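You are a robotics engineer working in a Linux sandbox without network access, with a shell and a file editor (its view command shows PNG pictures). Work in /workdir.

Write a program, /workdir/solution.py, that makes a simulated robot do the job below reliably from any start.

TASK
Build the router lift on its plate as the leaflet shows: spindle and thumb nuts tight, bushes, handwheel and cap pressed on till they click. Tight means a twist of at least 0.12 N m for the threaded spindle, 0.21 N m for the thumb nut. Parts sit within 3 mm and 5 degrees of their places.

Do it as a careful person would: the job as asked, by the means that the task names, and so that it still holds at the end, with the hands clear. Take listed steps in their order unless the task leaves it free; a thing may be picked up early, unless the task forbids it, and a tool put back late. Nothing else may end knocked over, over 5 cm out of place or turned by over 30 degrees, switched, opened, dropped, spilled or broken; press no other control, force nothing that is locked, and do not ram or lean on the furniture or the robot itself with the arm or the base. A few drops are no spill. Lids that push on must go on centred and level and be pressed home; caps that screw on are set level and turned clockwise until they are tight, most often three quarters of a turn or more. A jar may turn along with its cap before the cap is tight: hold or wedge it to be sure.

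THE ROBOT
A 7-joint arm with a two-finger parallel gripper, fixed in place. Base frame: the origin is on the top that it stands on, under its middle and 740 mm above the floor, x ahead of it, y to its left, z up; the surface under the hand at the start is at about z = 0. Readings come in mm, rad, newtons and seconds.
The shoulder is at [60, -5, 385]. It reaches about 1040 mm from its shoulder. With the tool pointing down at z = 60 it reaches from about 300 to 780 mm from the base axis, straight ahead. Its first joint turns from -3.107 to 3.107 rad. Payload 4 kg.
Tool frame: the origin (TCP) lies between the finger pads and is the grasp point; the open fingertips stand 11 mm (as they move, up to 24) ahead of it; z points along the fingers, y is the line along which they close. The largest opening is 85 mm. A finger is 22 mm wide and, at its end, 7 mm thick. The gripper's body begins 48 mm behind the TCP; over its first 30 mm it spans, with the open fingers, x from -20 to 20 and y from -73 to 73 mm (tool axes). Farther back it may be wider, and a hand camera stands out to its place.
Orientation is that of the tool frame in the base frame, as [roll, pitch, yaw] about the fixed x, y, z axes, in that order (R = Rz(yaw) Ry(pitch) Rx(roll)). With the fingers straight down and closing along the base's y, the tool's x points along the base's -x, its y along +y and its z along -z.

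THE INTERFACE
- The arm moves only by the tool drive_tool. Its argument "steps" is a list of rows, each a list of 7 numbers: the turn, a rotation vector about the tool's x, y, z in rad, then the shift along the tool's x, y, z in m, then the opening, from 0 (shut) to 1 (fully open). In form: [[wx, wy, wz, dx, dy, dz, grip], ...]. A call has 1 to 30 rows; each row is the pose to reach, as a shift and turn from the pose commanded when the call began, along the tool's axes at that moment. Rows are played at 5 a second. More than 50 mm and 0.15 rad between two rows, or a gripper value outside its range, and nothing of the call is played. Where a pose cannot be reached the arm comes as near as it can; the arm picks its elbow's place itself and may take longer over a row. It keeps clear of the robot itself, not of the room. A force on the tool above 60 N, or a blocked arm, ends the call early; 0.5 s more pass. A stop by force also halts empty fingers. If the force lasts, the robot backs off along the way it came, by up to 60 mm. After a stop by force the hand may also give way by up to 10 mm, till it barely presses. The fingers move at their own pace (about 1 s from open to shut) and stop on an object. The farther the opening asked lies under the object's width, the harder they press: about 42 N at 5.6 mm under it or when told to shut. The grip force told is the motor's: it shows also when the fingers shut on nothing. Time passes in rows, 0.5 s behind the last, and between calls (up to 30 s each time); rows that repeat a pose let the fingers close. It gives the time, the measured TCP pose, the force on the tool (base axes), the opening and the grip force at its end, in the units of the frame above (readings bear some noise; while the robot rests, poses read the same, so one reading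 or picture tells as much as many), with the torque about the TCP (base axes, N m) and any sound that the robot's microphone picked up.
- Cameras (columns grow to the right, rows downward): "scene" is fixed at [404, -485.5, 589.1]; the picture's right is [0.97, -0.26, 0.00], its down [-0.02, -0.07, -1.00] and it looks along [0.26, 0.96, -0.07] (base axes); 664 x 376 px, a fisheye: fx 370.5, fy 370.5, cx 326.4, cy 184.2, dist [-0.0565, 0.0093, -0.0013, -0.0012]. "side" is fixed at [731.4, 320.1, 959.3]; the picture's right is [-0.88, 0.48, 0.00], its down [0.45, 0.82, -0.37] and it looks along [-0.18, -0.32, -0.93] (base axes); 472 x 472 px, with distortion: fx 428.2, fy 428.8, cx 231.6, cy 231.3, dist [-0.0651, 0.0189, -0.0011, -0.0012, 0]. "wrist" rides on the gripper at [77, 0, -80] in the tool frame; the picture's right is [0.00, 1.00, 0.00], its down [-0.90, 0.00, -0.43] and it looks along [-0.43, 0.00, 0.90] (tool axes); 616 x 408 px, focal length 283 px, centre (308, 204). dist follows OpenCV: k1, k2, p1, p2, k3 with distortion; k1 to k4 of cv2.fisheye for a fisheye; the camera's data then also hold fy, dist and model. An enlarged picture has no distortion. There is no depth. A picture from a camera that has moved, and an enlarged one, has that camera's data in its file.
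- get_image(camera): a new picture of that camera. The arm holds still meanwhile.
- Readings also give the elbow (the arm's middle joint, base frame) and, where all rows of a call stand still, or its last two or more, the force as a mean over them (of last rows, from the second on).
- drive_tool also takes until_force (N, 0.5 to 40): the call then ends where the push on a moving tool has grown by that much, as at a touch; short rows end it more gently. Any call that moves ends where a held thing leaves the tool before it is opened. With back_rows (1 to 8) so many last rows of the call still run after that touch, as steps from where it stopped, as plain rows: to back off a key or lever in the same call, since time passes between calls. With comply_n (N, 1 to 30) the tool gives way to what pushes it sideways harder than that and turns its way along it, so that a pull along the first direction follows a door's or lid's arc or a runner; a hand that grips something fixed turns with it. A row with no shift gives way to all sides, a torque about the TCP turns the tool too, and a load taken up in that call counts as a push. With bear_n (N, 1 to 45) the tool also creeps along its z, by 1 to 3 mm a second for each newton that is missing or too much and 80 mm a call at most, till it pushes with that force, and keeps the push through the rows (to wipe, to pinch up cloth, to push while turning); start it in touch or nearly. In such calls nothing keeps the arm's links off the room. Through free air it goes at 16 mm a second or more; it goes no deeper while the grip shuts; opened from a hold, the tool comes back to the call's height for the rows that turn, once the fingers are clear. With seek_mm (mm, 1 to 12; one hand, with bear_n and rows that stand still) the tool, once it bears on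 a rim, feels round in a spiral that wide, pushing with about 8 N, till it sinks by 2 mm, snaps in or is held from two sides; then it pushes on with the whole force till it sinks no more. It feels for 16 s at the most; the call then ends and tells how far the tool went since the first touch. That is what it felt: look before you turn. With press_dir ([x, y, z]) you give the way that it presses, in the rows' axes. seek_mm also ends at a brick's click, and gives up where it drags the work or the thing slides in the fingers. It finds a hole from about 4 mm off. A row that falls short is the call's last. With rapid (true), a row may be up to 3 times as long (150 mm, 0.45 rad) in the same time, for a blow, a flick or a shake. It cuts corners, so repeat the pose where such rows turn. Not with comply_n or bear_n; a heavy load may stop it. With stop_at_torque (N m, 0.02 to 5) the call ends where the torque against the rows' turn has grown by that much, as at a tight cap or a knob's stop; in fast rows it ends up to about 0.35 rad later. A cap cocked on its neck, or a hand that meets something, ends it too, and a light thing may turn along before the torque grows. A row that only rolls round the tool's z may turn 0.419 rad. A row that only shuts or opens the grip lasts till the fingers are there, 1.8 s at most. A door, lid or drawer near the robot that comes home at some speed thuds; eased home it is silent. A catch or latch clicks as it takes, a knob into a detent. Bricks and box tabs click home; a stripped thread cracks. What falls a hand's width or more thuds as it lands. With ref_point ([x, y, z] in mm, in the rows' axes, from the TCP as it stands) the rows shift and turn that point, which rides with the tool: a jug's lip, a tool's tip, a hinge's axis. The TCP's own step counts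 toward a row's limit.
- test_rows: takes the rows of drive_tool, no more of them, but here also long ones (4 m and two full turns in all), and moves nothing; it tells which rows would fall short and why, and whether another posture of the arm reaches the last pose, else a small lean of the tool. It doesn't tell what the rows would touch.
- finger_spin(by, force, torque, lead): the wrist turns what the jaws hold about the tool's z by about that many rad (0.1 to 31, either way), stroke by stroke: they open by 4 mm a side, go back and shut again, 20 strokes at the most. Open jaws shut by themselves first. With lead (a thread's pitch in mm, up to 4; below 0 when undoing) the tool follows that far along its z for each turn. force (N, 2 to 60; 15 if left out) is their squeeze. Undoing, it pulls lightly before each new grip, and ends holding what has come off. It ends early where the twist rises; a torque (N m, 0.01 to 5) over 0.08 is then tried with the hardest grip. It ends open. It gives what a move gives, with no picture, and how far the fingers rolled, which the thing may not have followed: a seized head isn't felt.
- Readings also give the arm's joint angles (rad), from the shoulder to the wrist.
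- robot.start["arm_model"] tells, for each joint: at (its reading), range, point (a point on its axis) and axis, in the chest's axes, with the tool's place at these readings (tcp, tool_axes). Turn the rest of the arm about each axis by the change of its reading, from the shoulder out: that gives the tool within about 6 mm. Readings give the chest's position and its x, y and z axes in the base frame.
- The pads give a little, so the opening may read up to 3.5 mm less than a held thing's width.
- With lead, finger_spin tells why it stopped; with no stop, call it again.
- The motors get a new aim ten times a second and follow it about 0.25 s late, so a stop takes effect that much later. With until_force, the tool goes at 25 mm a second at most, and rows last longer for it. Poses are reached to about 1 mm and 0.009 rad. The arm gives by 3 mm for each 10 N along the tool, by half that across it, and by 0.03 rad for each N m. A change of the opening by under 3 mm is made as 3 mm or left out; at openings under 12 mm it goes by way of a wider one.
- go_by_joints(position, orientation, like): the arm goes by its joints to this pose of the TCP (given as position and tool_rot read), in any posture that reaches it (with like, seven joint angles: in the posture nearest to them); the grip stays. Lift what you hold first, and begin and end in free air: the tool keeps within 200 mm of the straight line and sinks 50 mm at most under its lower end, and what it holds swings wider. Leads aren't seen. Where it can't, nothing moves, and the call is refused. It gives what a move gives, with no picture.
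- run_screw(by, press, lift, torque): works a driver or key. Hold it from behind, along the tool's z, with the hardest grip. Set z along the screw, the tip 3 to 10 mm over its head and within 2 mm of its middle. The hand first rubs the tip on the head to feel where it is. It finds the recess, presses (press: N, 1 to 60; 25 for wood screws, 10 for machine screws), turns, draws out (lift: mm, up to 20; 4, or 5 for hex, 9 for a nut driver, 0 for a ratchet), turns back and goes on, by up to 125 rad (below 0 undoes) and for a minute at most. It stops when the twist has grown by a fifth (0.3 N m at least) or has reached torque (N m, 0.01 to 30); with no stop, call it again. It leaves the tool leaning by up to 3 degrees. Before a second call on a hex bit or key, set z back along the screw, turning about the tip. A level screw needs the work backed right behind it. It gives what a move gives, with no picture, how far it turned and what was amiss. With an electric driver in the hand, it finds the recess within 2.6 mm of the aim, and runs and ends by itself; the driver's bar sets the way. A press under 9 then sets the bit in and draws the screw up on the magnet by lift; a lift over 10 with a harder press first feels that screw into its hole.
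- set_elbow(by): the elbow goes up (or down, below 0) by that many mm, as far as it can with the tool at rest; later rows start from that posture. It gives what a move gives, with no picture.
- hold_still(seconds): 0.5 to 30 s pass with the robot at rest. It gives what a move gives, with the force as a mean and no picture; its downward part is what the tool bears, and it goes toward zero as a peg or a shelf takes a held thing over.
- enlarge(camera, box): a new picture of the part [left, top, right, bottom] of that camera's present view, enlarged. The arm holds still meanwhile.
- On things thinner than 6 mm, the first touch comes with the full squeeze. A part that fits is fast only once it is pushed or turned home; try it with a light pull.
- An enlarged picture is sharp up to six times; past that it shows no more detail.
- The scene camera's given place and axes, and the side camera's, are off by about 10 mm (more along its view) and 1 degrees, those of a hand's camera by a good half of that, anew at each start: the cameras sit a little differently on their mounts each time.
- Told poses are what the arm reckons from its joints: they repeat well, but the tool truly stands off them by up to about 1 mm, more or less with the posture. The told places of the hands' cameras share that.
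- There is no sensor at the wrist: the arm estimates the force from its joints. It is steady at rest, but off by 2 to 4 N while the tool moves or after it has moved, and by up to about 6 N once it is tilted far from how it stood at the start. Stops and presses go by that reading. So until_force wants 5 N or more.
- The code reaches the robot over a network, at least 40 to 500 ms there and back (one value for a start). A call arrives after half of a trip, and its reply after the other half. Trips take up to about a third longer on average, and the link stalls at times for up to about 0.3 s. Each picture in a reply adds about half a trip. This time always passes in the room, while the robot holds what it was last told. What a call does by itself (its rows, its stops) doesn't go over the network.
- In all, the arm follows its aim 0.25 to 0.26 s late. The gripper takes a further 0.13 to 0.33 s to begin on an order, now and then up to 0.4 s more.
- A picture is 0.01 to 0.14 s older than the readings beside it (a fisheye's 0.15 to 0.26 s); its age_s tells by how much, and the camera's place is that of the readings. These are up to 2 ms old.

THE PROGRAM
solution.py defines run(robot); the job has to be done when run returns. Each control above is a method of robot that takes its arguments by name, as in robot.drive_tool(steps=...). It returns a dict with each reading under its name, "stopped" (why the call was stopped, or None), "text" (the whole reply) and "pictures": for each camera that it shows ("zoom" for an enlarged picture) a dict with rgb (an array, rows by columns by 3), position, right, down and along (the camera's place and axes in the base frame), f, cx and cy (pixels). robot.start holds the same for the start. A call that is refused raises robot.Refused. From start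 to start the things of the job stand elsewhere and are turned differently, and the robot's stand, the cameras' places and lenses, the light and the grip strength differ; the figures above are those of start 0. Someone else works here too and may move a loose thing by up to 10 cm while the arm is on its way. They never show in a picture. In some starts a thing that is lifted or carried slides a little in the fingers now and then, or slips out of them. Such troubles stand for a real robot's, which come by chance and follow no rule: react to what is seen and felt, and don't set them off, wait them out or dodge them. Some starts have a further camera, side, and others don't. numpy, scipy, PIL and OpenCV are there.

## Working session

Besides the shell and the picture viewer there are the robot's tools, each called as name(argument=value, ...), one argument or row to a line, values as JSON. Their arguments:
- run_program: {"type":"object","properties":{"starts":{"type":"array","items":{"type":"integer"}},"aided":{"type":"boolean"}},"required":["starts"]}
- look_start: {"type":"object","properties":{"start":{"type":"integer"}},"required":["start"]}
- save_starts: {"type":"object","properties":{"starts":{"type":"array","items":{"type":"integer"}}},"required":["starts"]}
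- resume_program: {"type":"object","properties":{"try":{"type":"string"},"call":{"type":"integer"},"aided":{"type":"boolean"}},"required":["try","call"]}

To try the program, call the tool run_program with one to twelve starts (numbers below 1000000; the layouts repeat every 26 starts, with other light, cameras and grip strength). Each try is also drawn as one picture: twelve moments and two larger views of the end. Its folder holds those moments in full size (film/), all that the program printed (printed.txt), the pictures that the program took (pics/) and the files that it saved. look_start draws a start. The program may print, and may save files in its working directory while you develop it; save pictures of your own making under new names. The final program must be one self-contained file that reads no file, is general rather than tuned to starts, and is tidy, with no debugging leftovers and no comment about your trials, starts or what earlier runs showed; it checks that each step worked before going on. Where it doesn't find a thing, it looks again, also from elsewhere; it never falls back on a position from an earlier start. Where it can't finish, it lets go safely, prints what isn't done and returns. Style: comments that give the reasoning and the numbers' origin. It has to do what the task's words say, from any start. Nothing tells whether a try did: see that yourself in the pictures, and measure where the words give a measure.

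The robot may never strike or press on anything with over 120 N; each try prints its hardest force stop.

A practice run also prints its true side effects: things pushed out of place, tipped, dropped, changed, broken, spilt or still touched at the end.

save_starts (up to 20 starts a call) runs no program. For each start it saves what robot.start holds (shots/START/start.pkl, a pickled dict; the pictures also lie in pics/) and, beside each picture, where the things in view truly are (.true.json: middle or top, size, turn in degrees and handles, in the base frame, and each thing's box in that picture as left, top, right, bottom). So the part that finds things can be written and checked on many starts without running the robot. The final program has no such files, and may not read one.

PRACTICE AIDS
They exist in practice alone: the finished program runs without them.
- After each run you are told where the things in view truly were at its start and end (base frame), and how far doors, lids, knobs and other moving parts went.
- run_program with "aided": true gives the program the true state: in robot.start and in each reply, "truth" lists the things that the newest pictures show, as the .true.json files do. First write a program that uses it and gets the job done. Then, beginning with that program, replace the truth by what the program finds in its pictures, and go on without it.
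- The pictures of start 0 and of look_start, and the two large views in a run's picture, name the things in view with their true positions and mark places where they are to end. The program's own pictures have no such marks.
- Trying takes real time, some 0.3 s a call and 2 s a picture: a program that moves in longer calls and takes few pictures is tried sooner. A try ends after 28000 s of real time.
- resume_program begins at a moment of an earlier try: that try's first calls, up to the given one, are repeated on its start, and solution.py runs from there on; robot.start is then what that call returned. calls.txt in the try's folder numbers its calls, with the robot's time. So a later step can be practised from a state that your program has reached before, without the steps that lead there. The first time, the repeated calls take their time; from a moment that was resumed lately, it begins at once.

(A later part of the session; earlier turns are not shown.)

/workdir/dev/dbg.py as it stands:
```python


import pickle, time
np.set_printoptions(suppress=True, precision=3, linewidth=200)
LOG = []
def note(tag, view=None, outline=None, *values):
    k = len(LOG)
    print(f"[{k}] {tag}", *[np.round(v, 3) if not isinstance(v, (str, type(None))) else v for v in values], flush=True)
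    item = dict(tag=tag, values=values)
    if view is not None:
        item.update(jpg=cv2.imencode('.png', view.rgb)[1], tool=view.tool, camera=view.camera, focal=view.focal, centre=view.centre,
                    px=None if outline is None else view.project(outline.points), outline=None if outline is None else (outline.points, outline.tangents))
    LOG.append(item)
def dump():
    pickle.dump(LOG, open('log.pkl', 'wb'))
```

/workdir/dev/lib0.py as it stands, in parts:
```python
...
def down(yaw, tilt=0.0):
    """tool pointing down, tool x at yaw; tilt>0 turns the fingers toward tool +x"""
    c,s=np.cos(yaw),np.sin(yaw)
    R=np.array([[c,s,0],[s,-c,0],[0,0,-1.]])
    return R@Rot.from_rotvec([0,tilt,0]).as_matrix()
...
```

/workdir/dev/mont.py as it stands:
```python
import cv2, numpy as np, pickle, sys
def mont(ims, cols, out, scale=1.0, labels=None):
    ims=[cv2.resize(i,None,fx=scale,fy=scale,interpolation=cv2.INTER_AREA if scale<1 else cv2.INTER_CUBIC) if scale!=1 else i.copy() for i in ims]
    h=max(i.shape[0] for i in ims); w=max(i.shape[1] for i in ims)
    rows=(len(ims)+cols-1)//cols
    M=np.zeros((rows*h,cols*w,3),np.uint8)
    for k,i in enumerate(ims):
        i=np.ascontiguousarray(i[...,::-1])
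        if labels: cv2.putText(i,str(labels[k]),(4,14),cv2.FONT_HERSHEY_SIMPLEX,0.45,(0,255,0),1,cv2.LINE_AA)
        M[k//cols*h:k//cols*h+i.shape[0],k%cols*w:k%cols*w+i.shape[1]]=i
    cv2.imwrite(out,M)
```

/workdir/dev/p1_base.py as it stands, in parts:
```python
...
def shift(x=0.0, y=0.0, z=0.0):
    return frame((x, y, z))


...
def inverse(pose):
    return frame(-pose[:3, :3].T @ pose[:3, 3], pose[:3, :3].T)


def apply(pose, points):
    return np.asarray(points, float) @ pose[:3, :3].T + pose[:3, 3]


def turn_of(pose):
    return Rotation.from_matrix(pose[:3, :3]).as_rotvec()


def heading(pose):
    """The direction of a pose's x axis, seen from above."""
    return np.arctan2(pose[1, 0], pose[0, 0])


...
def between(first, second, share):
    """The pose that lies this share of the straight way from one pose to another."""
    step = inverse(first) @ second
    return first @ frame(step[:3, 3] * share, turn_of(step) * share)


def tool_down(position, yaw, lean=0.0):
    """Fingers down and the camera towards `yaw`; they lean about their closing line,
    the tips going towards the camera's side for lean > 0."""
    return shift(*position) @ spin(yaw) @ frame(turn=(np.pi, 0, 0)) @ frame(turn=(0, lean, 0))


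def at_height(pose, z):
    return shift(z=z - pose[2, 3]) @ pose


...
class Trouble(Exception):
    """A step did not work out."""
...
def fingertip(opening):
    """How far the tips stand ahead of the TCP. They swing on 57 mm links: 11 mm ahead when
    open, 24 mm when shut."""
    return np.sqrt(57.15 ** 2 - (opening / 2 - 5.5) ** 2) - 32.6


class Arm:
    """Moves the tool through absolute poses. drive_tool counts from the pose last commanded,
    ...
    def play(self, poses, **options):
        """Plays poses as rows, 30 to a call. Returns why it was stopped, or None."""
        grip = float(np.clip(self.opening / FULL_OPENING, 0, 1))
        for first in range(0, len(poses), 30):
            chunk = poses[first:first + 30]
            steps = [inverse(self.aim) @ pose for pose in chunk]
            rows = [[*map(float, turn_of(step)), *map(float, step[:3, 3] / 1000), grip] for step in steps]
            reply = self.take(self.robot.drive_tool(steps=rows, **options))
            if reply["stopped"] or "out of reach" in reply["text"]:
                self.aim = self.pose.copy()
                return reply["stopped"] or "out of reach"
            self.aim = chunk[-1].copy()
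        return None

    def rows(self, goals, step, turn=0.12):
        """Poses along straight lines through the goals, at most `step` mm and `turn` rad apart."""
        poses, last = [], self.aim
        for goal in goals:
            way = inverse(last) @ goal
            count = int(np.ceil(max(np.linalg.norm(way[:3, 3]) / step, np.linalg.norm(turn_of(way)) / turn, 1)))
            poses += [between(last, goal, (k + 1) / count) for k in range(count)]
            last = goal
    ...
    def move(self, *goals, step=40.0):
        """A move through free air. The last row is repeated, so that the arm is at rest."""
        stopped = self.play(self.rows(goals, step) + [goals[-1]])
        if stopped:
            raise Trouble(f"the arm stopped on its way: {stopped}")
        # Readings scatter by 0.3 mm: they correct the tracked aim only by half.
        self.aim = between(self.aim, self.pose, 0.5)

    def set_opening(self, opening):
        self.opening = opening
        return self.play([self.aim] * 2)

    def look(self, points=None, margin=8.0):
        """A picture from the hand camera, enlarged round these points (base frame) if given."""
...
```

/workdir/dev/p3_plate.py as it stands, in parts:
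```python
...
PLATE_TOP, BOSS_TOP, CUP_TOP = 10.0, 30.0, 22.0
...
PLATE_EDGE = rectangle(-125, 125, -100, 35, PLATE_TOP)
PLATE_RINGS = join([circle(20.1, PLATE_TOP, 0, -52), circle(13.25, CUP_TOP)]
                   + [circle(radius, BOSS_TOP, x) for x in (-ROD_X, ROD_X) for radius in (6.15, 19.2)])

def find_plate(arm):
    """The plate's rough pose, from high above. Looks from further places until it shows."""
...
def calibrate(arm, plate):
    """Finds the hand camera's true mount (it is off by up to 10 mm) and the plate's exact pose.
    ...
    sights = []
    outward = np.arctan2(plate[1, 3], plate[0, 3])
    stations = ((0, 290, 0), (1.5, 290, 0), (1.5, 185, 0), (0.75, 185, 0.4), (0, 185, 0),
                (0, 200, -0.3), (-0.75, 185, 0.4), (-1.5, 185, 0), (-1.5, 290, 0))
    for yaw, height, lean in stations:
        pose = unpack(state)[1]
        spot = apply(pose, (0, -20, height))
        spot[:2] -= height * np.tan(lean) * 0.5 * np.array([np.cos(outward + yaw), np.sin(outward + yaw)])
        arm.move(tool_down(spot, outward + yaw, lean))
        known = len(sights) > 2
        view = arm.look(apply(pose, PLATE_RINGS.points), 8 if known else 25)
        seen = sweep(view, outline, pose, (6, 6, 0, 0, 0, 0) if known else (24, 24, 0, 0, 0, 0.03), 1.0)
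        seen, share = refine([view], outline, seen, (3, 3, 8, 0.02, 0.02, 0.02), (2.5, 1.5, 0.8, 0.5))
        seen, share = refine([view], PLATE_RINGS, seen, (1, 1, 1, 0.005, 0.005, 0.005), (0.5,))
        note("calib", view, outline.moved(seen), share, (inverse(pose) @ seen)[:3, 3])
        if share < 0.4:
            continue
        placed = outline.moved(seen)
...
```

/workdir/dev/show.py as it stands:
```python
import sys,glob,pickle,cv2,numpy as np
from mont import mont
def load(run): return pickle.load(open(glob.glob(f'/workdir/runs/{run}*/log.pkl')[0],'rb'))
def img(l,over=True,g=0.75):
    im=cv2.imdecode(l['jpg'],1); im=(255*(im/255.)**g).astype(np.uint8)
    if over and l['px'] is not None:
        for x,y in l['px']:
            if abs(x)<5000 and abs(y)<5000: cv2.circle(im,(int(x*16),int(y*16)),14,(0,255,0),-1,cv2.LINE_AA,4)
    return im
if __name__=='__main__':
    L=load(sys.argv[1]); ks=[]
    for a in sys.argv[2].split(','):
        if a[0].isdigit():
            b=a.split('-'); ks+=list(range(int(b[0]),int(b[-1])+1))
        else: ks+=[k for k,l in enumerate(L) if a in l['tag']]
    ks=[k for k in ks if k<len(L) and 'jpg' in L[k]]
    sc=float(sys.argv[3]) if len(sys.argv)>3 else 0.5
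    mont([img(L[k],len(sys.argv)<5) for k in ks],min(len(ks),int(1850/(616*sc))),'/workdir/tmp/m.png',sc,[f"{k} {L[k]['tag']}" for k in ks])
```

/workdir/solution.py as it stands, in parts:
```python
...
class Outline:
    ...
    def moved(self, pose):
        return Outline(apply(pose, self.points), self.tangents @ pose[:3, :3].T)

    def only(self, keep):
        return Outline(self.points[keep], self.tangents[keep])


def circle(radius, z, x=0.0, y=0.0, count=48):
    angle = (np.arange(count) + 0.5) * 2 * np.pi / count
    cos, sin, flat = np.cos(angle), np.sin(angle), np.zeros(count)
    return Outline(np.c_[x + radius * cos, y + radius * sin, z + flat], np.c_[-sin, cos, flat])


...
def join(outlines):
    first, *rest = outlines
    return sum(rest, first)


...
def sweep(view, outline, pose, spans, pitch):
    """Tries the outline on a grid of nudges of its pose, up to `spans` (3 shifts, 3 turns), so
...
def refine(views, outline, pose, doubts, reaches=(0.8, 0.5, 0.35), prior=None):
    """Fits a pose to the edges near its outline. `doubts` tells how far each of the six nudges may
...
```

run_program(
  starts=[1],
)

```text
start 1: the program ran to its end; ended at 122 s after 76 calls; force stops 0; side effects: none; picture: runs/007_start1/film.png
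truly, at the start (base frame, mm): lift carriage middle [728.0, -170.0, 31.0], turned 135.0 degrees; lift bridge middle [647.0, 124.0, 33.0], turned 135.0 degrees; thrust bearing middle [746.0, -32.0, 26.0], turned 135.0 degrees; brass collar middle [788.0, 11.0, 29.0], turned 135.0 degrees; scale ring middle [527.0, 272.0, 24.0], turned 135.0 degrees; guide rod middle [375.0, 127.0, 79.0], turned 135.0 degrees; rubber buffer middle [795.0, -81.0, 24.0], turned 135.0 degrees; pillar tube middle [424.0, 177.0, 74.0], turned 135.0 degrees; pillar washer middle [470.0, 223.0, 33.0], turned 135.0 degrees; guide rod middle [332.0, 170.0, 79.0], turned 135.0 degrees; rubber buffer middle [845.0, -131.0, 24.0], turned 135.0 degrees; pillar tube middle [382.0, 219.0, 74.0], turned 135.0 degrees; pillar washer middle [428.0, 265.0, 33.0], turned 135.0 degrees; threaded spindle middle [290.0, 212.0, 92.0], turned 135.0 degrees; handwheel middle [474.0, 325.0, 37.0], turned 135.0 degrees; hub cap middle [421.0, 378.0, 28.0], turned 135.0 degrees
truly, at the end (base frame, mm): lift carriage middle [728.0, -170.0, 31.0], turned 135.0 degrees; lift bridge middle [647.0, 124.0, 33.0], turned 135.0 degrees; thrust bearing middle [746.0, -32.0, 26.0], turned 135.0 degrees; brass collar middle [788.0, 11.0, 29.0], turned 135.0 degrees; scale ring middle [527.0, 272.0, 24.0], turned 135.0 degrees; guide rod middle [375.0, 127.0, 79.0], turned 135.0 degrees; rubber buffer middle [796.0, -81.0, 24.0], turned 135.0 degrees; pillar tube middle [424.0, 177.0, 74.0], turned 135.0 degrees; pillar washer middle [470.0, 223.0, 33.0], turned 135.0 degrees; guide rod middle [332.0, 170.0, 79.0], turned 135.0 degrees; rubber buffer middle [845.0, -131.0, 24.0], turned 135.0 degrees; pillar tube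 middle [382.0, 219.0, 74.0], turned 135.0 degrees; pillar washer middle [428.0, 265.0, 33.0], turned 135.0 degrees; threaded spindle middle [290.0, 212.0, 92.0], turned 135.0 degrees; handwheel middle [474.0, 325.0, 37.0], turned 135.0 degrees; hub cap middle [421.0, 378.0, 28.0], turned 135.0 degrees
 now lies on the row's line, as far along as the tool got 0.0
time_s: 76.9
position: [601.1, 77.7, 53.4]
tool_rot: [3.141, 0.0, 0.784]
ft_force: [-0.7, -0.2, 1.3]
torque: [0.03, -0.01, -0.1]
grip_width: 0.0
gripper_force: 41.2
joint angles: [-0.005, 1.025, -0.257, 1.475, 0.347, 0.688, 0.38]
elbow: [418.8, -7.9, 604.9]
joints allow a turn about the tool's z of: [4.363, -3.142]
chest position: [0.2, 0.0, 384.8]
chest axes: [[1.0, 0.0, 0.0], [0.0, 1.0, 0.0], [0.0, 0.0, 1.0]]
stopped in row 13: the force on the tool changed by as much as was asked; the commanded pose now lies on the row's line, as far along as the tool got
still z 53.4 aim 53.4 [-0.5, -0.1, 1.0] None 0.0
deeper z 53.3 aim 51.4 [-1.9, -0.4, 4.7] None 0.0
tip 24.263999999999996 24.284729936952324
back z 53.4 aim 53.4 [-0.4, -0.1, 0.9] None 0.0
back z 55.7 aim 55.4 [0.4, -1.1, -0.6] None 0.0
back z 61.7 aim 61.4 [1.1, -1.3, 0.3] None 0.0
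above z 63.4 aim 63.3 [1.0, -1.2, -0.8] None 26.0
touch z 53.3 aim 53.3 [0.2, -1.6, 2.2] stopped in row 7: the force on the tool changed by as much as was asked; the commanded pose now lies on the row's line, as far along as the tool got 26.0
still z 53.3 aim 53.3 [0.4, -1.5, 1.7] None 26.0
deeper z 53.3 aim 51.3 [-1.0, -1.8, 5.4] None 26.0
tip 24.263999999999996 24.055736691000675
back z 53.3 aim 53.3 [0.4, -1.5, 1.8] None 26.0
back z 55.5 aim 55.3 [0.3, -1.3, 0.8] None 26.0
back z 61.5 aim 61.3 [0.2, -0.3, 0.6] None 26.0
above z 59.5 aim 59.24 [0.4, -1.4, 0.5] None 56.0
touch z 49.5 aim 49.5 [0.6, -0.8, 0.8] stopped in row 13: the force on the tool changed by as much as was asked; the commanded pose now lies on the row's line, as far along as the tool got 56.0
still z 49.5 aim 49.5 [0.7, -0.9, 0.8] None 56.0
deeper z 49.4 aim 47.5 [-0.6, -1.0, 4.3] None 56.0
tip 20.363999999999997 19.93448867172878
back z 49.5 aim 49.5 [0.8, -0.7, 0.6] None 56.0
back z 51.4 aim 51.5 [0.6, -1.2, -0.2] None 56.0
back z 57.3 aim 57.5 [0.0, -1.0, 0.7] None 56.0
above z 51.2 aim 51.5 [0.3, 0.2, 1.6] None 80.0
touch z 42.6 aim 42.6 [-0.7, -0.7, 1.9] stopped in row 6: the force on the tool changed by as much as was asked; the commanded pose now lies on the row's line, as far along as the tool got 80.0
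still z 42.6 aim 42.6 [-0.6, -0.6, 2.0] None 80.0
deeper z 42.5 aim 40.6 [-1.8, -0.9, 4.9] None 80.0
tip 13.463999999999999 12.961743820885516
back z 42.6 aim 42.6 [-0.3, -0.7, 1.4] None 80.0
back z 44.5 aim 44.6 [0.6, -1.2, 0.8] None 80.0
back z 50.2 aim 50.6 [0.6, -1.0, 0.6] None 80.0
```

```bash
cd /workdir; head -48 runs/007*/printed.txt
```

```text
moved [-0.403 -0.777  0.03 ] [ 5.586 -2.651 -0.343] reading [-0.128 -0.99   0.336] [ 6.589 -2.011 -3.424] -0.328
wig [-0.209 -0.151  0.287] [0.173 0.663 3.545] reading [-0.055 -0.354  0.236] [-0.41   1.999  2.57 ] -0.326
wig2 [ 0.324  0.305 -0.478] [0.262 1.124 3.947] reading [ 0.299 -0.002 -0.464] [1.588 2.004 4.568] -0.326
down [-0.027  0.106 -0.775] [-0.045  1.156  4.1  ] reading [-0.055 -0.071 -0.364] [1.588 2.004 4.568] -0.321
down [-0.204 -0.635 -0.607] [0.392 0.74  4.096] reading [-0.269 -0.848 -0.264] [1.588 2.004 4.568] -0.316
moved [-0.013  0.012  0.1  ] [ 1.749 -0.462  1.038] reading [-0.201 -0.24   0.736] [ 2.593 -1.999  0.572] -0.099
wig [-0.306 -0.442 -0.692] [-5.039 -1.637 -1.912] reading [-0.276 -0.547 -0.464] [-3.596 -1.994 -3.434] -0.096
wig2 [0.755 0.318 0.008] [2.631 0.939 3.373] reading [ 0.596 -0.174  0.136] [3.593 0.005 2.569] -0.099
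down [0.627 0.245 0.372] [2.37  0.478 3.183] reading [0.679 0.034 0.436] [3.593 0.005 2.569] -0.098
down [ 0.751  0.333 -0.196] [2.61  0.895 3.199] reading [0.854 0.349 0.236] [3.593 0.005 2.569] -0.098
moved [-0.386  0.626 -1.025] [0.62  3.115 2.512] reading [-0.292 -0.2   -0.864] [-0.594  3.     0.57 ] -0.476
wig [-0.347  0.754 -0.526] [ 1.054  3.099 -1.357] reading [-0.228  0.559  0.036] [ 1.595  2.999 -1.433] -0.476
wig2 [ 0.448 -0.224  0.066] [-1.804 -3.498  2.251] reading [ 0.467 -0.263  0.136] [-1.588 -4.002  2.566] -0.473
down [ 0.113  0.372 -0.027] [-1.58  -3.416  2.519] reading [0.525 0.272 0.036] [-1.588 -4.002  2.566] -0.466
down [ 0.287 -0.143  0.481] [-1.662 -3.308  2.269] reading [ 0.285 -0.393  0.636] [-1.588 -4.002  2.566] -0.456
moved [ 0.055 -0.157  0.509] [-2.646 -1.642 -2.313] reading [ 0.055 -0.268  0.936] [-1.596 -3.999 -1.434] 0.073
wig [-0.342  0.232 -0.374] [0.894 5.082 4.728] reading [-0.623  0.324 -0.064] [1.587 3.003 3.567] 0.079
wig2 [ 0.001 -0.075  0.056] [-2.935 -2.323 -3.076] reading [-0.237 -0.146  0.336] [-1.598 -2.997 -3.433] 0.073
down [ 0.457 -0.462  0.06 ] [-3.356 -2.274 -2.74 ] reading [ 0.281 -0.465  0.136] [-1.598 -2.997 -3.433] 0.073
down [ 0.132 -0.296  0.427] [-3.301 -2.701 -3.375] reading [-0.03  -0.061  0.536] [-1.598 -2.997 -3.433] 0.072
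above z 63.3 aim 63.16 [0.2, -1.3, 1.1] None 0.0
touch z 53.4 aim 53.4 [-0.7, -0.2, 1.3] stopped in row 13: the force on the tool changed by as much as was asked; the commanded pose now lies on the row's line, as far along as the tool got 0.0
time_s: 76.9
position: [601.1, 77.7, 53.4]
tool_rot: [3.141, 0.0, 0.784]
ft_force: [-0.7, -0.2, 1.3]
torque: [0.03, -0.01, -0.1]
grip_width: 0.0
gripper_force: 41.2
joint angles: [-0.005, 1.025, -0.257, 1.475, 0.347, 0.688, 0.38]
elbow: [418.8, -7.9, 604.9]
joints allow a turn about the tool's z of: [4.363, -3.142]
chest position: [0.2, 0.0, 384.8]
chest axes: [[1.0, 0.0, 0.0], [0.0, 1.0, 0.0], [0.0, 0.0, 1.0]]
stopped in row 13: the force on the tool changed by as much as was asked; the commanded pose now lies on the row's line, as far along as the tool got
still z 53.4 aim 53.4 [-0.5, -0.1, 1.0] None 0.0
deeper z 53.3 aim 51.4 [-1.9, -0.4, 4.7] None 0.0
tip 24.263999999999996 24.284729936952324
back z 53.4 aim 53.4 [-0.4, -0.1, 0.9] None 0.0
back z 55.7 aim 55.4 [0.4, -1.1, -0.6] None 0.0
back z 61.7 aim 61.4 [1.1, -1.3, 0.3] None 0.0
above z 63.4 aim 63.3 [1.0, -1.2, -0.8] None 26.0
touch z 53.3 aim 53.3 [0.2, -1.6, 2.2] stopped in row 7: the force on the tool changed by as much as was asked; the commanded pose now lies on the row's line, as far along as the tool got 26.0
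still z 53.3 aim 53.3 [0.4, -1.5, 1.7] None 26.0
deeper z 53.3 aim 51.3 [-1.0, -1.8, 5.4] None 26.0
tip 24.263999999999996 24.055736691000675
back z 53.3 aim 53.3 [0.4, -1.5, 1.8] None 26.0
back z 55.5 aim 55.3 [0.3, -1.3, 0.8] None 26.0
```

```bash
cd /workdir/dev; python3 - <<'EOF'
s=open('p1_base.py').read()
s=s.replace('''            if reply["stopped"] or "out of reach" in reply["text"]:
                self.aim = self.pose.copy()
                return reply["stopped"] or "out of reach"
            self.aim = chunk[-1].copy()
        return None
''','''            if reply["stopped"] or "out of reach" in reply["text"]:
                self.aim = self.stopped_at([self.aim] + chunk)
                return reply["stopped"] or "out of reach"
            self.aim = chunk[-1].copy()
        return None

    def stopped_at(self, poses):
        """After a touch the commanded pose lies on the rows' line, as far along as the tool got."""
        if "on the row's line" not in self.reply["text"]:
            return self.pose.copy()
        line = [between(a, b, share) for a, b in zip(poses, poses[1:]) for share in np.linspace(0, 1, 21)]
        return min(line, key=lambda pose: np.linalg.norm(pose[:3, 3] - self.pose[:3, 3]))
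''')
open('p1_base.py','w').write(s)
s=open('p3_plate.py').read()
s=s.replace("circle(13.25, CUP_TOP)]","circle(13.3, CUP_TOP), circle(16.4, CUP_TOP)]").replace("(6.15, 19.2)","(6.25, 19.35)")
s=s.replace("outward + yaw, lean))\n","outward + yaw, lean))\n")
open('p3_plate.py','w').write(s)
EOF
cat > p4_parts.py <<'EOF'


# ---------------------------------------------------------------- the parts


class Round:
    """A turned part. Its frame stands on the middle of its foot, with z up its axis.

    rings: (radius, z) of the edges that show from above.
    barrels: (radius, from z, to z) of its outer faces, whose flanks show from the side.
    width, depth: what the fingers close on, and how far below the top their tips go."""

    def __init__(self, name, height, rings, barrels, width, depth):
        self.name, self.height, self.width, self.depth = name, height, width, depth
        self.rings, self.barrels = rings, barrels
        self.radius = max(barrel[0] for barrel in barrels)
        self.top = join(circle(radius, z) for radius, z in rings)

    def sides(self, eye):
        """The flanks, and the near half of each lower rim, as seen from `eye` (the part's frame)."""
        towards, distance = np.arctan2(eye[1], eye[0]), np.hypot(eye[0], eye[1])
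        pieces = []
        for radius, low, high in self.barrels:
            graze = np.arccos(min(1.0, radius / distance))
            for side in (-1, 1):
                foot = radius * np.array([np.cos(towards + side * graze), np.sin(towards + side * graze)])
                pieces.append(line((*foot, low), (*foot, high), max(1.0, (high - low) / 24)))
            rim = circle(radius, low)
            pieces.append(rim.only(rim.points[:, :2] @ eye[:2] > radius ** 2))
        return join(pieces)


BEARING = Round("thrust bearing", 12, [(4.5, 12), (7, 12), (10.5, 12), (12.4, 12)], [(13, 0.6, 11.4)], 26, 6)
ROD = Round("guide rod", 118, [(4.5, 118)], [(6, 2.5, 115.5)], 12, 22)
BUFFER = Round("rubber buffer", 8, [(6.55, 8), (19.35, 8)], [(19.9, 0.6, 7.4)], 40, 6.5)
BUSH = Round("bush", 27, [(6.4, 27), (11.9, 27)], [(12.45, 23, 26.4)], 25, 4)
SPINDLE = Round("threaded spindle", 145, [(2.8, 145)], [(4, 92, 143)], 8, 24)
TUBE = Round("pillar tube", 108, [(4.55, 108), (8.4, 108)], [(8.95, 0.6, 107.4)], 18, 22)
COLLAR = Round("brass collar", 18, [(4.25, 18), (11.4, 18)], [(11.95, 10.5, 17.4)], 24, 6.5)
WASHER = Round("pillar washer", 3, [(4.4, 3), (10.4, 3)], [(10.95, 0.6, 2.4)], 22, 5)
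SCALE = Round("scale ring", 9, [(4.4, 9), (19.4, 9)], [(19.95, 0.6, 8.4)], 40, 7)
NUT = Round("thumb nut", 14, [(4.2, 14), (14.1, 14)], [(14.7, 4.6, 13.4)], 29, 10)
WHEEL = Round("handwheel", 35, [(9.3, 35), (27.45, 35)], [(27.95, 18, 34.4)], 56, 15)
CAP = Round("hub cap", 16, [(13, 14)], [(13, 4, 14)], 26, 10)
EOF
cat > p5_job.py <<'EOF'


# ---------------------------------------------------------------- handling

SHOULDER = np.array([60.0, 0.0, 385.0])
# The wrist lies 310 mm behind the TCP. Upper arm (421) and forearm (314) hold it 262 to 715 mm
# from the shoulder while the elbow stays 0.1 rad and more off its limits.
WRIST, NEAREST, FARTHEST = 310.0, 262.0, 715.0
PAD_HALF = 11.0


def stretch(pose):
    return np.linalg.norm(apply(pose, (0, 0, -WRIST)) - SHOULDER)


def outward(point):
    return np.arctan2(point[1] - SHOULDER[1], point[0] - SHOULDER[0])


def lean_for(points, yaw):
    """The least lean with which the TCP reaches all these points."""
    for lean in sorted(np.arange(-0.5, 0.91, 0.05), key=abs):
        if all(NEAREST <= stretch(tool_down(point, yaw, lean)) <= FARTHEST for point in points):
            return lean
    raise Trouble("it lies out of reach")


def within_reach(pose):
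    """The pose, drawn towards the shoulder as far as need be."""
    while stretch(pose) > FARTHEST:
        pose = shift(*-3 * np.array([np.cos(outward(pose[:, 3])), np.sin(outward(pose[:, 3]))])) @ pose
    return pose


class Builder:
    def __init__(self, arm, plate):
        self.arm, self.plate = arm, plate
        self.board = plate[2, 3]
        self.front = heading(plate) - np.pi / 2
        self.skyline = 145.0      # the highest thing on the board
        self.part = self.hold = None

    def on_plate(self, x=0.0, y=0.0, z=0.0):
        return self.plate @ shift(x, y, z)

    def travel(self, goal):
        """Up over everything, across, and down."""
        arm = self.arm
        hang = 26 if self.part is None else max(26, -(arm.aim[:3, :3] @ self.hold[:3, 3])[2])
        level = self.board + self.skyline + 15 + hang
        start = within_reach(at_height(arm.aim, max(level, arm.aim[2, 3])))
        end = within_reach(at_height(goal, max(level, goal[2, 3])))
        first = at_height(arm.aim, min(arm.aim[2, 3] + 30, start[2, 3]))
        last = at_height(goal, min(goal[2, 3] + 30, end[2, 3]))
        arm.move(within_reach(first), start, start, end, end, within_reach(last), goal, step=40 if self.part is None else 30)

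    def sight(self, part, guess, span, doubts=(2, 2, 0.7, 0, 0, 0), views=()):
        """Fits a standing part in a new picture."""
        view = self.arm.look(apply(guess, part.top.points), span + 3)
        pose = sweep(view, part.top, guess, (span, span, 0, 0, 0, 0), 0.3)
        pose, share = refine([view, *views], part.top, pose, doubts)
        note("sight " + part.name, view, part.top.moved(pose), share, (inverse(guess) @ pose)[:3, 3])
        return pose, share, view

    def look_down(self, point):
        """Brings the camera straight over a point."""
        yaw = outward(point)
        for lean in np.arange(0, 0.8, 0.1):
            pose = tool_down((0, 0, 0), yaw, lean)
            spot = np.r_[point[:2] - apply(pose, self.arm.mount[:3, 3])[:2], self.board + self.skyline + 42]
            pose = shift(*spot) @ pose
            while stretch(pose) < NEAREST:
                pose = shift(z=10) @ pose
            if stretch(pose) <= FARTHEST:
                break
        self.travel(pose)

    def sink(self, drop, step, force=7.0):
        """Straight down until it touches. Tells whether it did."""
        arm = self.arm
        goal = shift(z=-drop) @ arm.aim
        stopped = arm.play(arm.rows([goal], step) + [goal], until_force=force)
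        if stopped and "force" not in stopped:
            raise Trouble(stopped)
        return stopped is not None

    def pick(self, part, guess):
        arm = self.arm
        self.look_down(apply(guess, (0, 0, part.height)))
        pose, share, view = self.sight(part, guess, 5)
        top = apply(pose, (0, 0, part.height))
        yaw = outward(top)
        lean = lean_for([top + (0, 0, 10), top + (0, 0, 60)], yaw)
        grip = self.grip_pose(part, pose, yaw, lean)
        arm.opening = part.width + 14
        self.travel(shift(z=part.depth + 22) @ grip)
        pose, share, view = self.sight(part, pose, 3, views=[view])
        grip = self.grip_pose(part, pose, yaw, lean)
        arm.move(shift(z=part.depth + 4) @ grip)
        if self.sink(part.depth + 4, 3):
            raise Trouble("the fingers met something")
        arm.set_opening(0)
        self.part, self.hold = part, inverse(arm.pose) @ pose
        note("gripped", None, None, arm.width, self.hold[:3, 3], arm.reply["ft_force"], arm.reply["gripper_force"], lean)
        self.hold[1, 3] = 0
        arm.move(shift(z=32) @ arm.aim, step=8)

    def grip_pose(self, part, pose, yaw, lean):
        """The tool's pose to take a standing part. Leaning, a corner of the fingertips is lowest;
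        it goes to the part's gripping depth, 4 mm beside the part's axis."""
        tilt = tool_down((0, 0, 0), yaw, lean)
        share = min(1.0, abs(lean) / 0.15)
        corner = apply(tilt, (-np.sign(lean) * 8, 0, fingertip(part.width)))
        touch = apply(tilt, (-np.sign(lean) * 4 * share, 0, fingertip(part.width) - part.depth / 2))
        top = apply(pose, (0, 0, part.height))
        return shift(top[0] - touch[0], top[1] - touch[1], top[2] - part.depth - corner[2]) @ tilt

    def check_hold(self):
        """Sees how the part sits in the fingers."""
        arm, part = self.arm, self.part
        guess = arm.pose @ self.hold
        outline = part.top + part.sides(apply(inverse(guess), (arm.pose @ arm.mount)[:3, 3]))
        view = arm.look(apply(guess, outline.points), 6)
        guess = view.tool @ self.hold
        pose = sweep(view, outline, guess, (2, 2, 2, 0, 0, 0), 0.3)
        pose, share = refine([view], outline, pose, (2, 2, 2, 0.02, 0.02, 0))
        hold = inverse(view.tool) @ pose
        note("held " + part.name, view, outline.moved(pose), share, hold[:3, 3] - self.hold[:3, 3], inverse(view.tool)[:3, :3] @ pose[:3, :3] @ turn_of(inverse(guess) @ pose), arm.width)
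        return hold

    def tool_for(self, target, yaw):
        """The tool's pose that stands the held part upright on the target."""
        axis = self.hold[:3, 2]
        pose = tool_down((0, 0, 0), yaw, np.arctan2(axis[0], -axis[2]))
        return shift(*(target[:3, 3] - apply(pose, self.hold[:3, 3]))) @ pose

    def foot(self):
        return (self.arm.pose @ self.hold)[2, 3] - self.board

    def fit(self, target, entry, seat, yaw):
        """Lowers the held part from its entry height down to its seat."""
        arm = self.arm
        level = lambda z: self.tool_for(at_height(target, self.board + z), yaw)
        self.travel(level(entry + 14))
        self.check_hold()
        for attempt, (dx, dy) in enumerate([(0, 0)] + [(0.9 * np.cos(a), 0.9 * np.sin(a)) for a in np.arange(6) * np.pi / 3 * 1]):
            arm.move(shift(dx, dy) @ level(entry + 3))
            touched = self.sink(min(9, entry + 5 - seat), 1.3)
            note("entry", None, None, touched, self.foot(), (arm.pose @ self.hold)[:2, 3] - target[:2, 3], arm.reply["ft_force"])
            if not touched and self.foot() > seat + 1:
                touched = self.sink(self.foot() - seat + 2, 2.5, 9)
                note("seat", None, None, touched, self.foot(), (arm.pose @ self.hold)[:2, 3] - target[:2, 3], arm.reply["ft_force"])
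            if self.foot() < seat + 1.5:
                return
            if self.foot() < entry - 3:
                return
        raise Trouble("no way in")

    def release(self, rise=30):
        arm = self.arm
        arm.set_opening(self.part.width + 10)
        self.part = self.hold = None
        arm.move(shift(z=rise) @ arm.aim, step=15)
EOF
cat >> dbg.py <<'EOF'
class Counter:
    def __init__(s, robot): s._r = robot; s.n = 0; s.start = robot.start; s.Refused = robot.Refused
    def __getattr__(s, name):
        f = getattr(s._r, name)
        def g(**kw):
            s.n += 1; r = f(**kw)
            t = r.get('text', '')
            for ln in t.split('\n'):
                if ln and ln.split(':')[0] not in ('time_s','position','tool_rot','ft_force','torque','grip_width','gripper_force','joint angles','elbow','chest position','chest axes',"joints allow a turn about the tool's z of",'taken') and 'times; it has' not in ln and "on the row's line" not in ln:
                    print(f'   <{s.n} {name}> {ln}')
            return r
        return g
def setup(robot, state=None):
    arm = Arm(robot)
    if state is None:
        arm.move(at_height(arm.pose, 430))
        plate = calibrate(arm, find_plate(arm))
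    else:
        plate, arm.mount = map(np.array, state); arm.opening = arm.width
    print('STATE', (plate.round(6).tolist(), arm.mount.round(6).tolist()), 'call', robot.n)
    return arm, Builder(arm, plate)
EOF
cat > t3.py <<'EOF'

def run(robot):
  robot=Counter(robot)
  try:
    arm,b=setup(robot)
    def done(part,x,z):
        b.look_down(b.on_plate(x,0,z)[:3,3]); p=b.sight(part,b.on_plate(x,0,z),3,(2,2,3,0,0,0))[0]; print('CALL',robot.n); return p
    b.pick(BEARING,b.on_plate(-180,-110,0)); b.fit(b.on_plate(),22,17,b.front); b.release(); done(BEARING,0,18)
    tops={}
    for x,tx in ((-60,195),(60,255)):
        b.pick(ROD,b.on_plate(tx,40,0)); b.fit(b.on_plate(x),30,10,b.front); b.release(); tops[x]=done(ROD,x,10)
    for x,tx in ((-60,-250),(60,-320)):
        b.pick(BUFFER,b.on_plate(tx,-110,0)); b.fit(tops[x],128,62,b.front+np.sign(x)*np.pi/4); b.release(80); done(BUFFER,x,30)
  finally: dump()
EOF
cat > mk.sh <<'EOF'
#!/bin/bash
cd /workdir/dev; cat p[0-9]_*.py dbg.py $1 > ../solution.py; python3 -m py_compile ../solution.py; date
EOF
chmod +x mk.sh; ./mk.sh t3.py
```

```text
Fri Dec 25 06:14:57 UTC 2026
```

run_program(
  starts=[1],
)

```text
start 1: the program crashed; ended at 69 s after 34 calls; force stops 0; side effects: rl thrust is still touched; picture: runs/008_start1/film.png
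truly, at the start (base frame, mm): lift carriage middle [728.0, -170.0, 31.0], turned 135.0 degrees; lift bridge middle [647.0, 124.0, 33.0], turned 135.0 degrees; thrust bearing middle [746.0, -32.0, 26.0], turned 135.0 degrees; brass collar middle [788.0, 11.0, 29.0], turned 135.0 degrees; scale ring middle [527.0, 272.0, 24.0], turned 135.0 degrees; guide rod middle [375.0, 127.0, 79.0], turned 135.0 degrees; rubber buffer middle [795.0, -81.0, 24.0], turned 135.0 degrees; pillar tube middle [424.0, 177.0, 74.0], turned 135.0 degrees; pillar washer middle [470.0, 223.0, 33.0], turned 135.0 degrees; guide rod middle [332.0, 170.0, 79.0], turned 135.0 degrees; rubber buffer middle [845.0, -131.0, 24.0], turned 135.0 degrees; pillar tube middle [382.0, 219.0, 74.0], turned 135.0 degrees; pillar washer middle [428.0, 265.0, 33.0], turned 135.0 degrees; threaded spindle middle [290.0, 212.0, 92.0], turned 135.0 degrees; handwheel middle [474.0, 325.0, 37.0], turned 135.0 degrees; hub cap middle [421.0, 378.0, 28.0], turned 135.0 degrees
truly, at the end (base frame, mm): lift carriage middle [728.0, -170.0, 31.0], turned 135.0 degrees; lift bridge middle [647.0, 124.0, 33.0], turned 135.0 degrees; thrust bearing middle [541.0, 17.0, 44.0], turned -179.0 degrees; brass collar middle [788.0, 11.0, 29.0], turned 135.0 degrees; scale ring middle [527.0, 272.0, 24.0], turned 135.0 degrees; guide rod middle [375.0, 127.0, 79.0], turned 135.0 degrees; rubber buffer middle [795.0, -81.0, 24.0], turned 135.0 degrees; pillar tube middle [424.0, 177.0, 74.0], turned 135.0 degrees; pillar washer middle [470.0, 223.0, 33.0], turned 135.0 degrees; guide rod middle [332.0, 170.0, 79.0], turned 135.0 degrees; rubber buffer middle [845.0, -131.0, 24.0], turned 135.0 degrees; pillar tube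 middle [382.0, 219.0, 74.0], turned 135.0 degrees; pillar washer middle [428.0, 265.0, 33.0], turned 135.0 degrees; threaded spindle middle [290.0, 212.0, 92.0], turned 135.0 degrees; handwheel middle [474.0, 325.0, 37.0], turned 135.0 degrees; hub cap middle [421.0, 378.0, 28.0], turned 135.0 degrees
0.749 -2.231  0.003 -0.     0.005 -1.541 -2.847  4.708 -0.001  0.001 -0.005]
STATE ([[-0.705777, -0.708434, -0.000916, 540.971589], [0.708434, -0.705777, -0.000201, 17.448394], [-0.000504, -0.000791, 1.0, 19.19949], [0.0, 0.0, 0.0, 1.0]], [[-0.004752, -0.904037, -0.427427, 78.636348], [0.999987, -0.005122, -0.000285, -1.06807], [-0.001931, -0.427423, 0.90405, -81.190898], [0.0, 0.0, 0.0, 1.0]]) call 22
   <23 drive_tool> mean force: [0.17, -0.9, 0.88]
[11] sight thrust bearing 1.0 [ 0.233 -0.592 -0.245]
[12] sight thrust bearing 1.0 [ 0.021 -0.017  0.302]
   <29 drive_tool> mean force: [0.68, -0.8, 0.84]
[13] gripped 25.2 [ 0.149 -0.775 29.969] [ 0.6 -0.9  1. ] 50.7 -0.0
[14] held thrust bearing 0.936 [-0.723 -0.146  0.518] [ 0.    -0.008  0.   ] 25.2
Traceback (most recent call last):
  File "solution.py", line 739, in run
    b.pick(BEARING,b.on_plate(-180,-110,0)); b.fit(b.on_plate(),22,17,b.front); b.release(); done(BEARING,0,18)
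                                             ~~~~~^^^^^^^^^^^^^^^^^^^^^^^^^^^^
  File "solution.py", line 681, in fit
    note("entry", None, None, touched, self.foot(), (arm.pose @ self.hold)[:2, 3] - target[:2, 3], arm.reply["ft_force"])
    ~~~~^^^^^^^^^^^^^^^^^^^^^^^^^^^^^^^^^^^^^^^^^^^^^^^^^^^^^^^^^^^^^^^^^^^^^^^^^^^^^^^^^^^^^^^^^^^^^^^^^^^^^^^^^^^^^^^^^
  File "solution.py", line 703, in note
    print(f"[{k}] {tag}", *[np.round(v, 3) if not isinstance(v, (str, type(None))) else v for v in values], flush=True)
                            ~~~~~~~~^^^^^^
numpy._core._exceptions._UFuncOutputCastingError: Cannot cast ufunc 'multiply' output from dtype('float64') to dtype('bool') with casting rule 'same_kind'
```

```bash
cd /workdir; tail -n +11 runs/008*/printed.txt | head -40; cd dev; python3 show.py 008 11-90 0.5
```

```text
[10] mount [-1.068 -0.749 -2.231  0.003 -0.     0.005 -1.541 -2.847  4.708 -0.001  0.001 -0.005]
STATE ([[-0.705777, -0.708434, -0.000916, 540.971589], [0.708434, -0.705777, -0.000201, 17.448394], [-0.000504, -0.000791, 1.0, 19.19949], [0.0, 0.0, 0.0, 1.0]], [[-0.004752, -0.904037, -0.427427, 78.636348], [0.999987, -0.005122, -0.000285, -1.06807], [-0.001931, -0.427423, 0.90405, -81.190898], [0.0, 0.0, 0.0, 1.0]]) call 22
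   <23 drive_tool> mean force: [0.17, -0.9, 0.88]
[11] sight thrust bearing 1.0 [ 0.233 -0.592 -0.245]
[12] sight thrust bearing 1.0 [ 0.021 -0.017  0.302]
   <29 drive_tool> mean force: [0.68, -0.8, 0.84]
[13] gripped 25.2 [ 0.149 -0.775 29.969] [ 0.6 -0.9  1. ] 50.7 -0.0
[14] held thrust bearing 0.936 [-0.723 -0.146  0.518] [ 0.    -0.008  0.   ] 25.2
Traceback (most recent call last):
  File "solution.py", line 739, in run
    b.pick(BEARING,b.on_plate(-180,-110,0)); b.fit(b.on_plate(),22,17,b.front); b.release(); done(BEARING,0,18)
                                             ~~~~~^^^^^^^^^^^^^^^^^^^^^^^^^^^^
  File "solution.py", line 681, in fit
    note("entry", None, None, touched, self.foot(), (arm.pose @ self.hold)[:2, 3] - target[:2, 3], arm.reply["ft_force"])
    ~~~~^^^^^^^^^^^^^^^^^^^^^^^^^^^^^^^^^^^^^^^^^^^^^^^^^^^^^^^^^^^^^^^^^^^^^^^^^^^^^^^^^^^^^^^^^^^^^^^^^^^^^^^^^^^^^^^^^
  File "solution.py", line 703, in note
    print(f"[{k}] {tag}", *[np.round(v, 3) if not isinstance(v, (str, type(None))) else v for v in values], flush=True)
                            ~~~~~~~~^^^^^^
numpy._core._exceptions._UFuncOutputCastingError: Cannot cast ufunc 'multiply' output from dtype('float64') to dtype('bool') with casting rule 'same_kind'
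```

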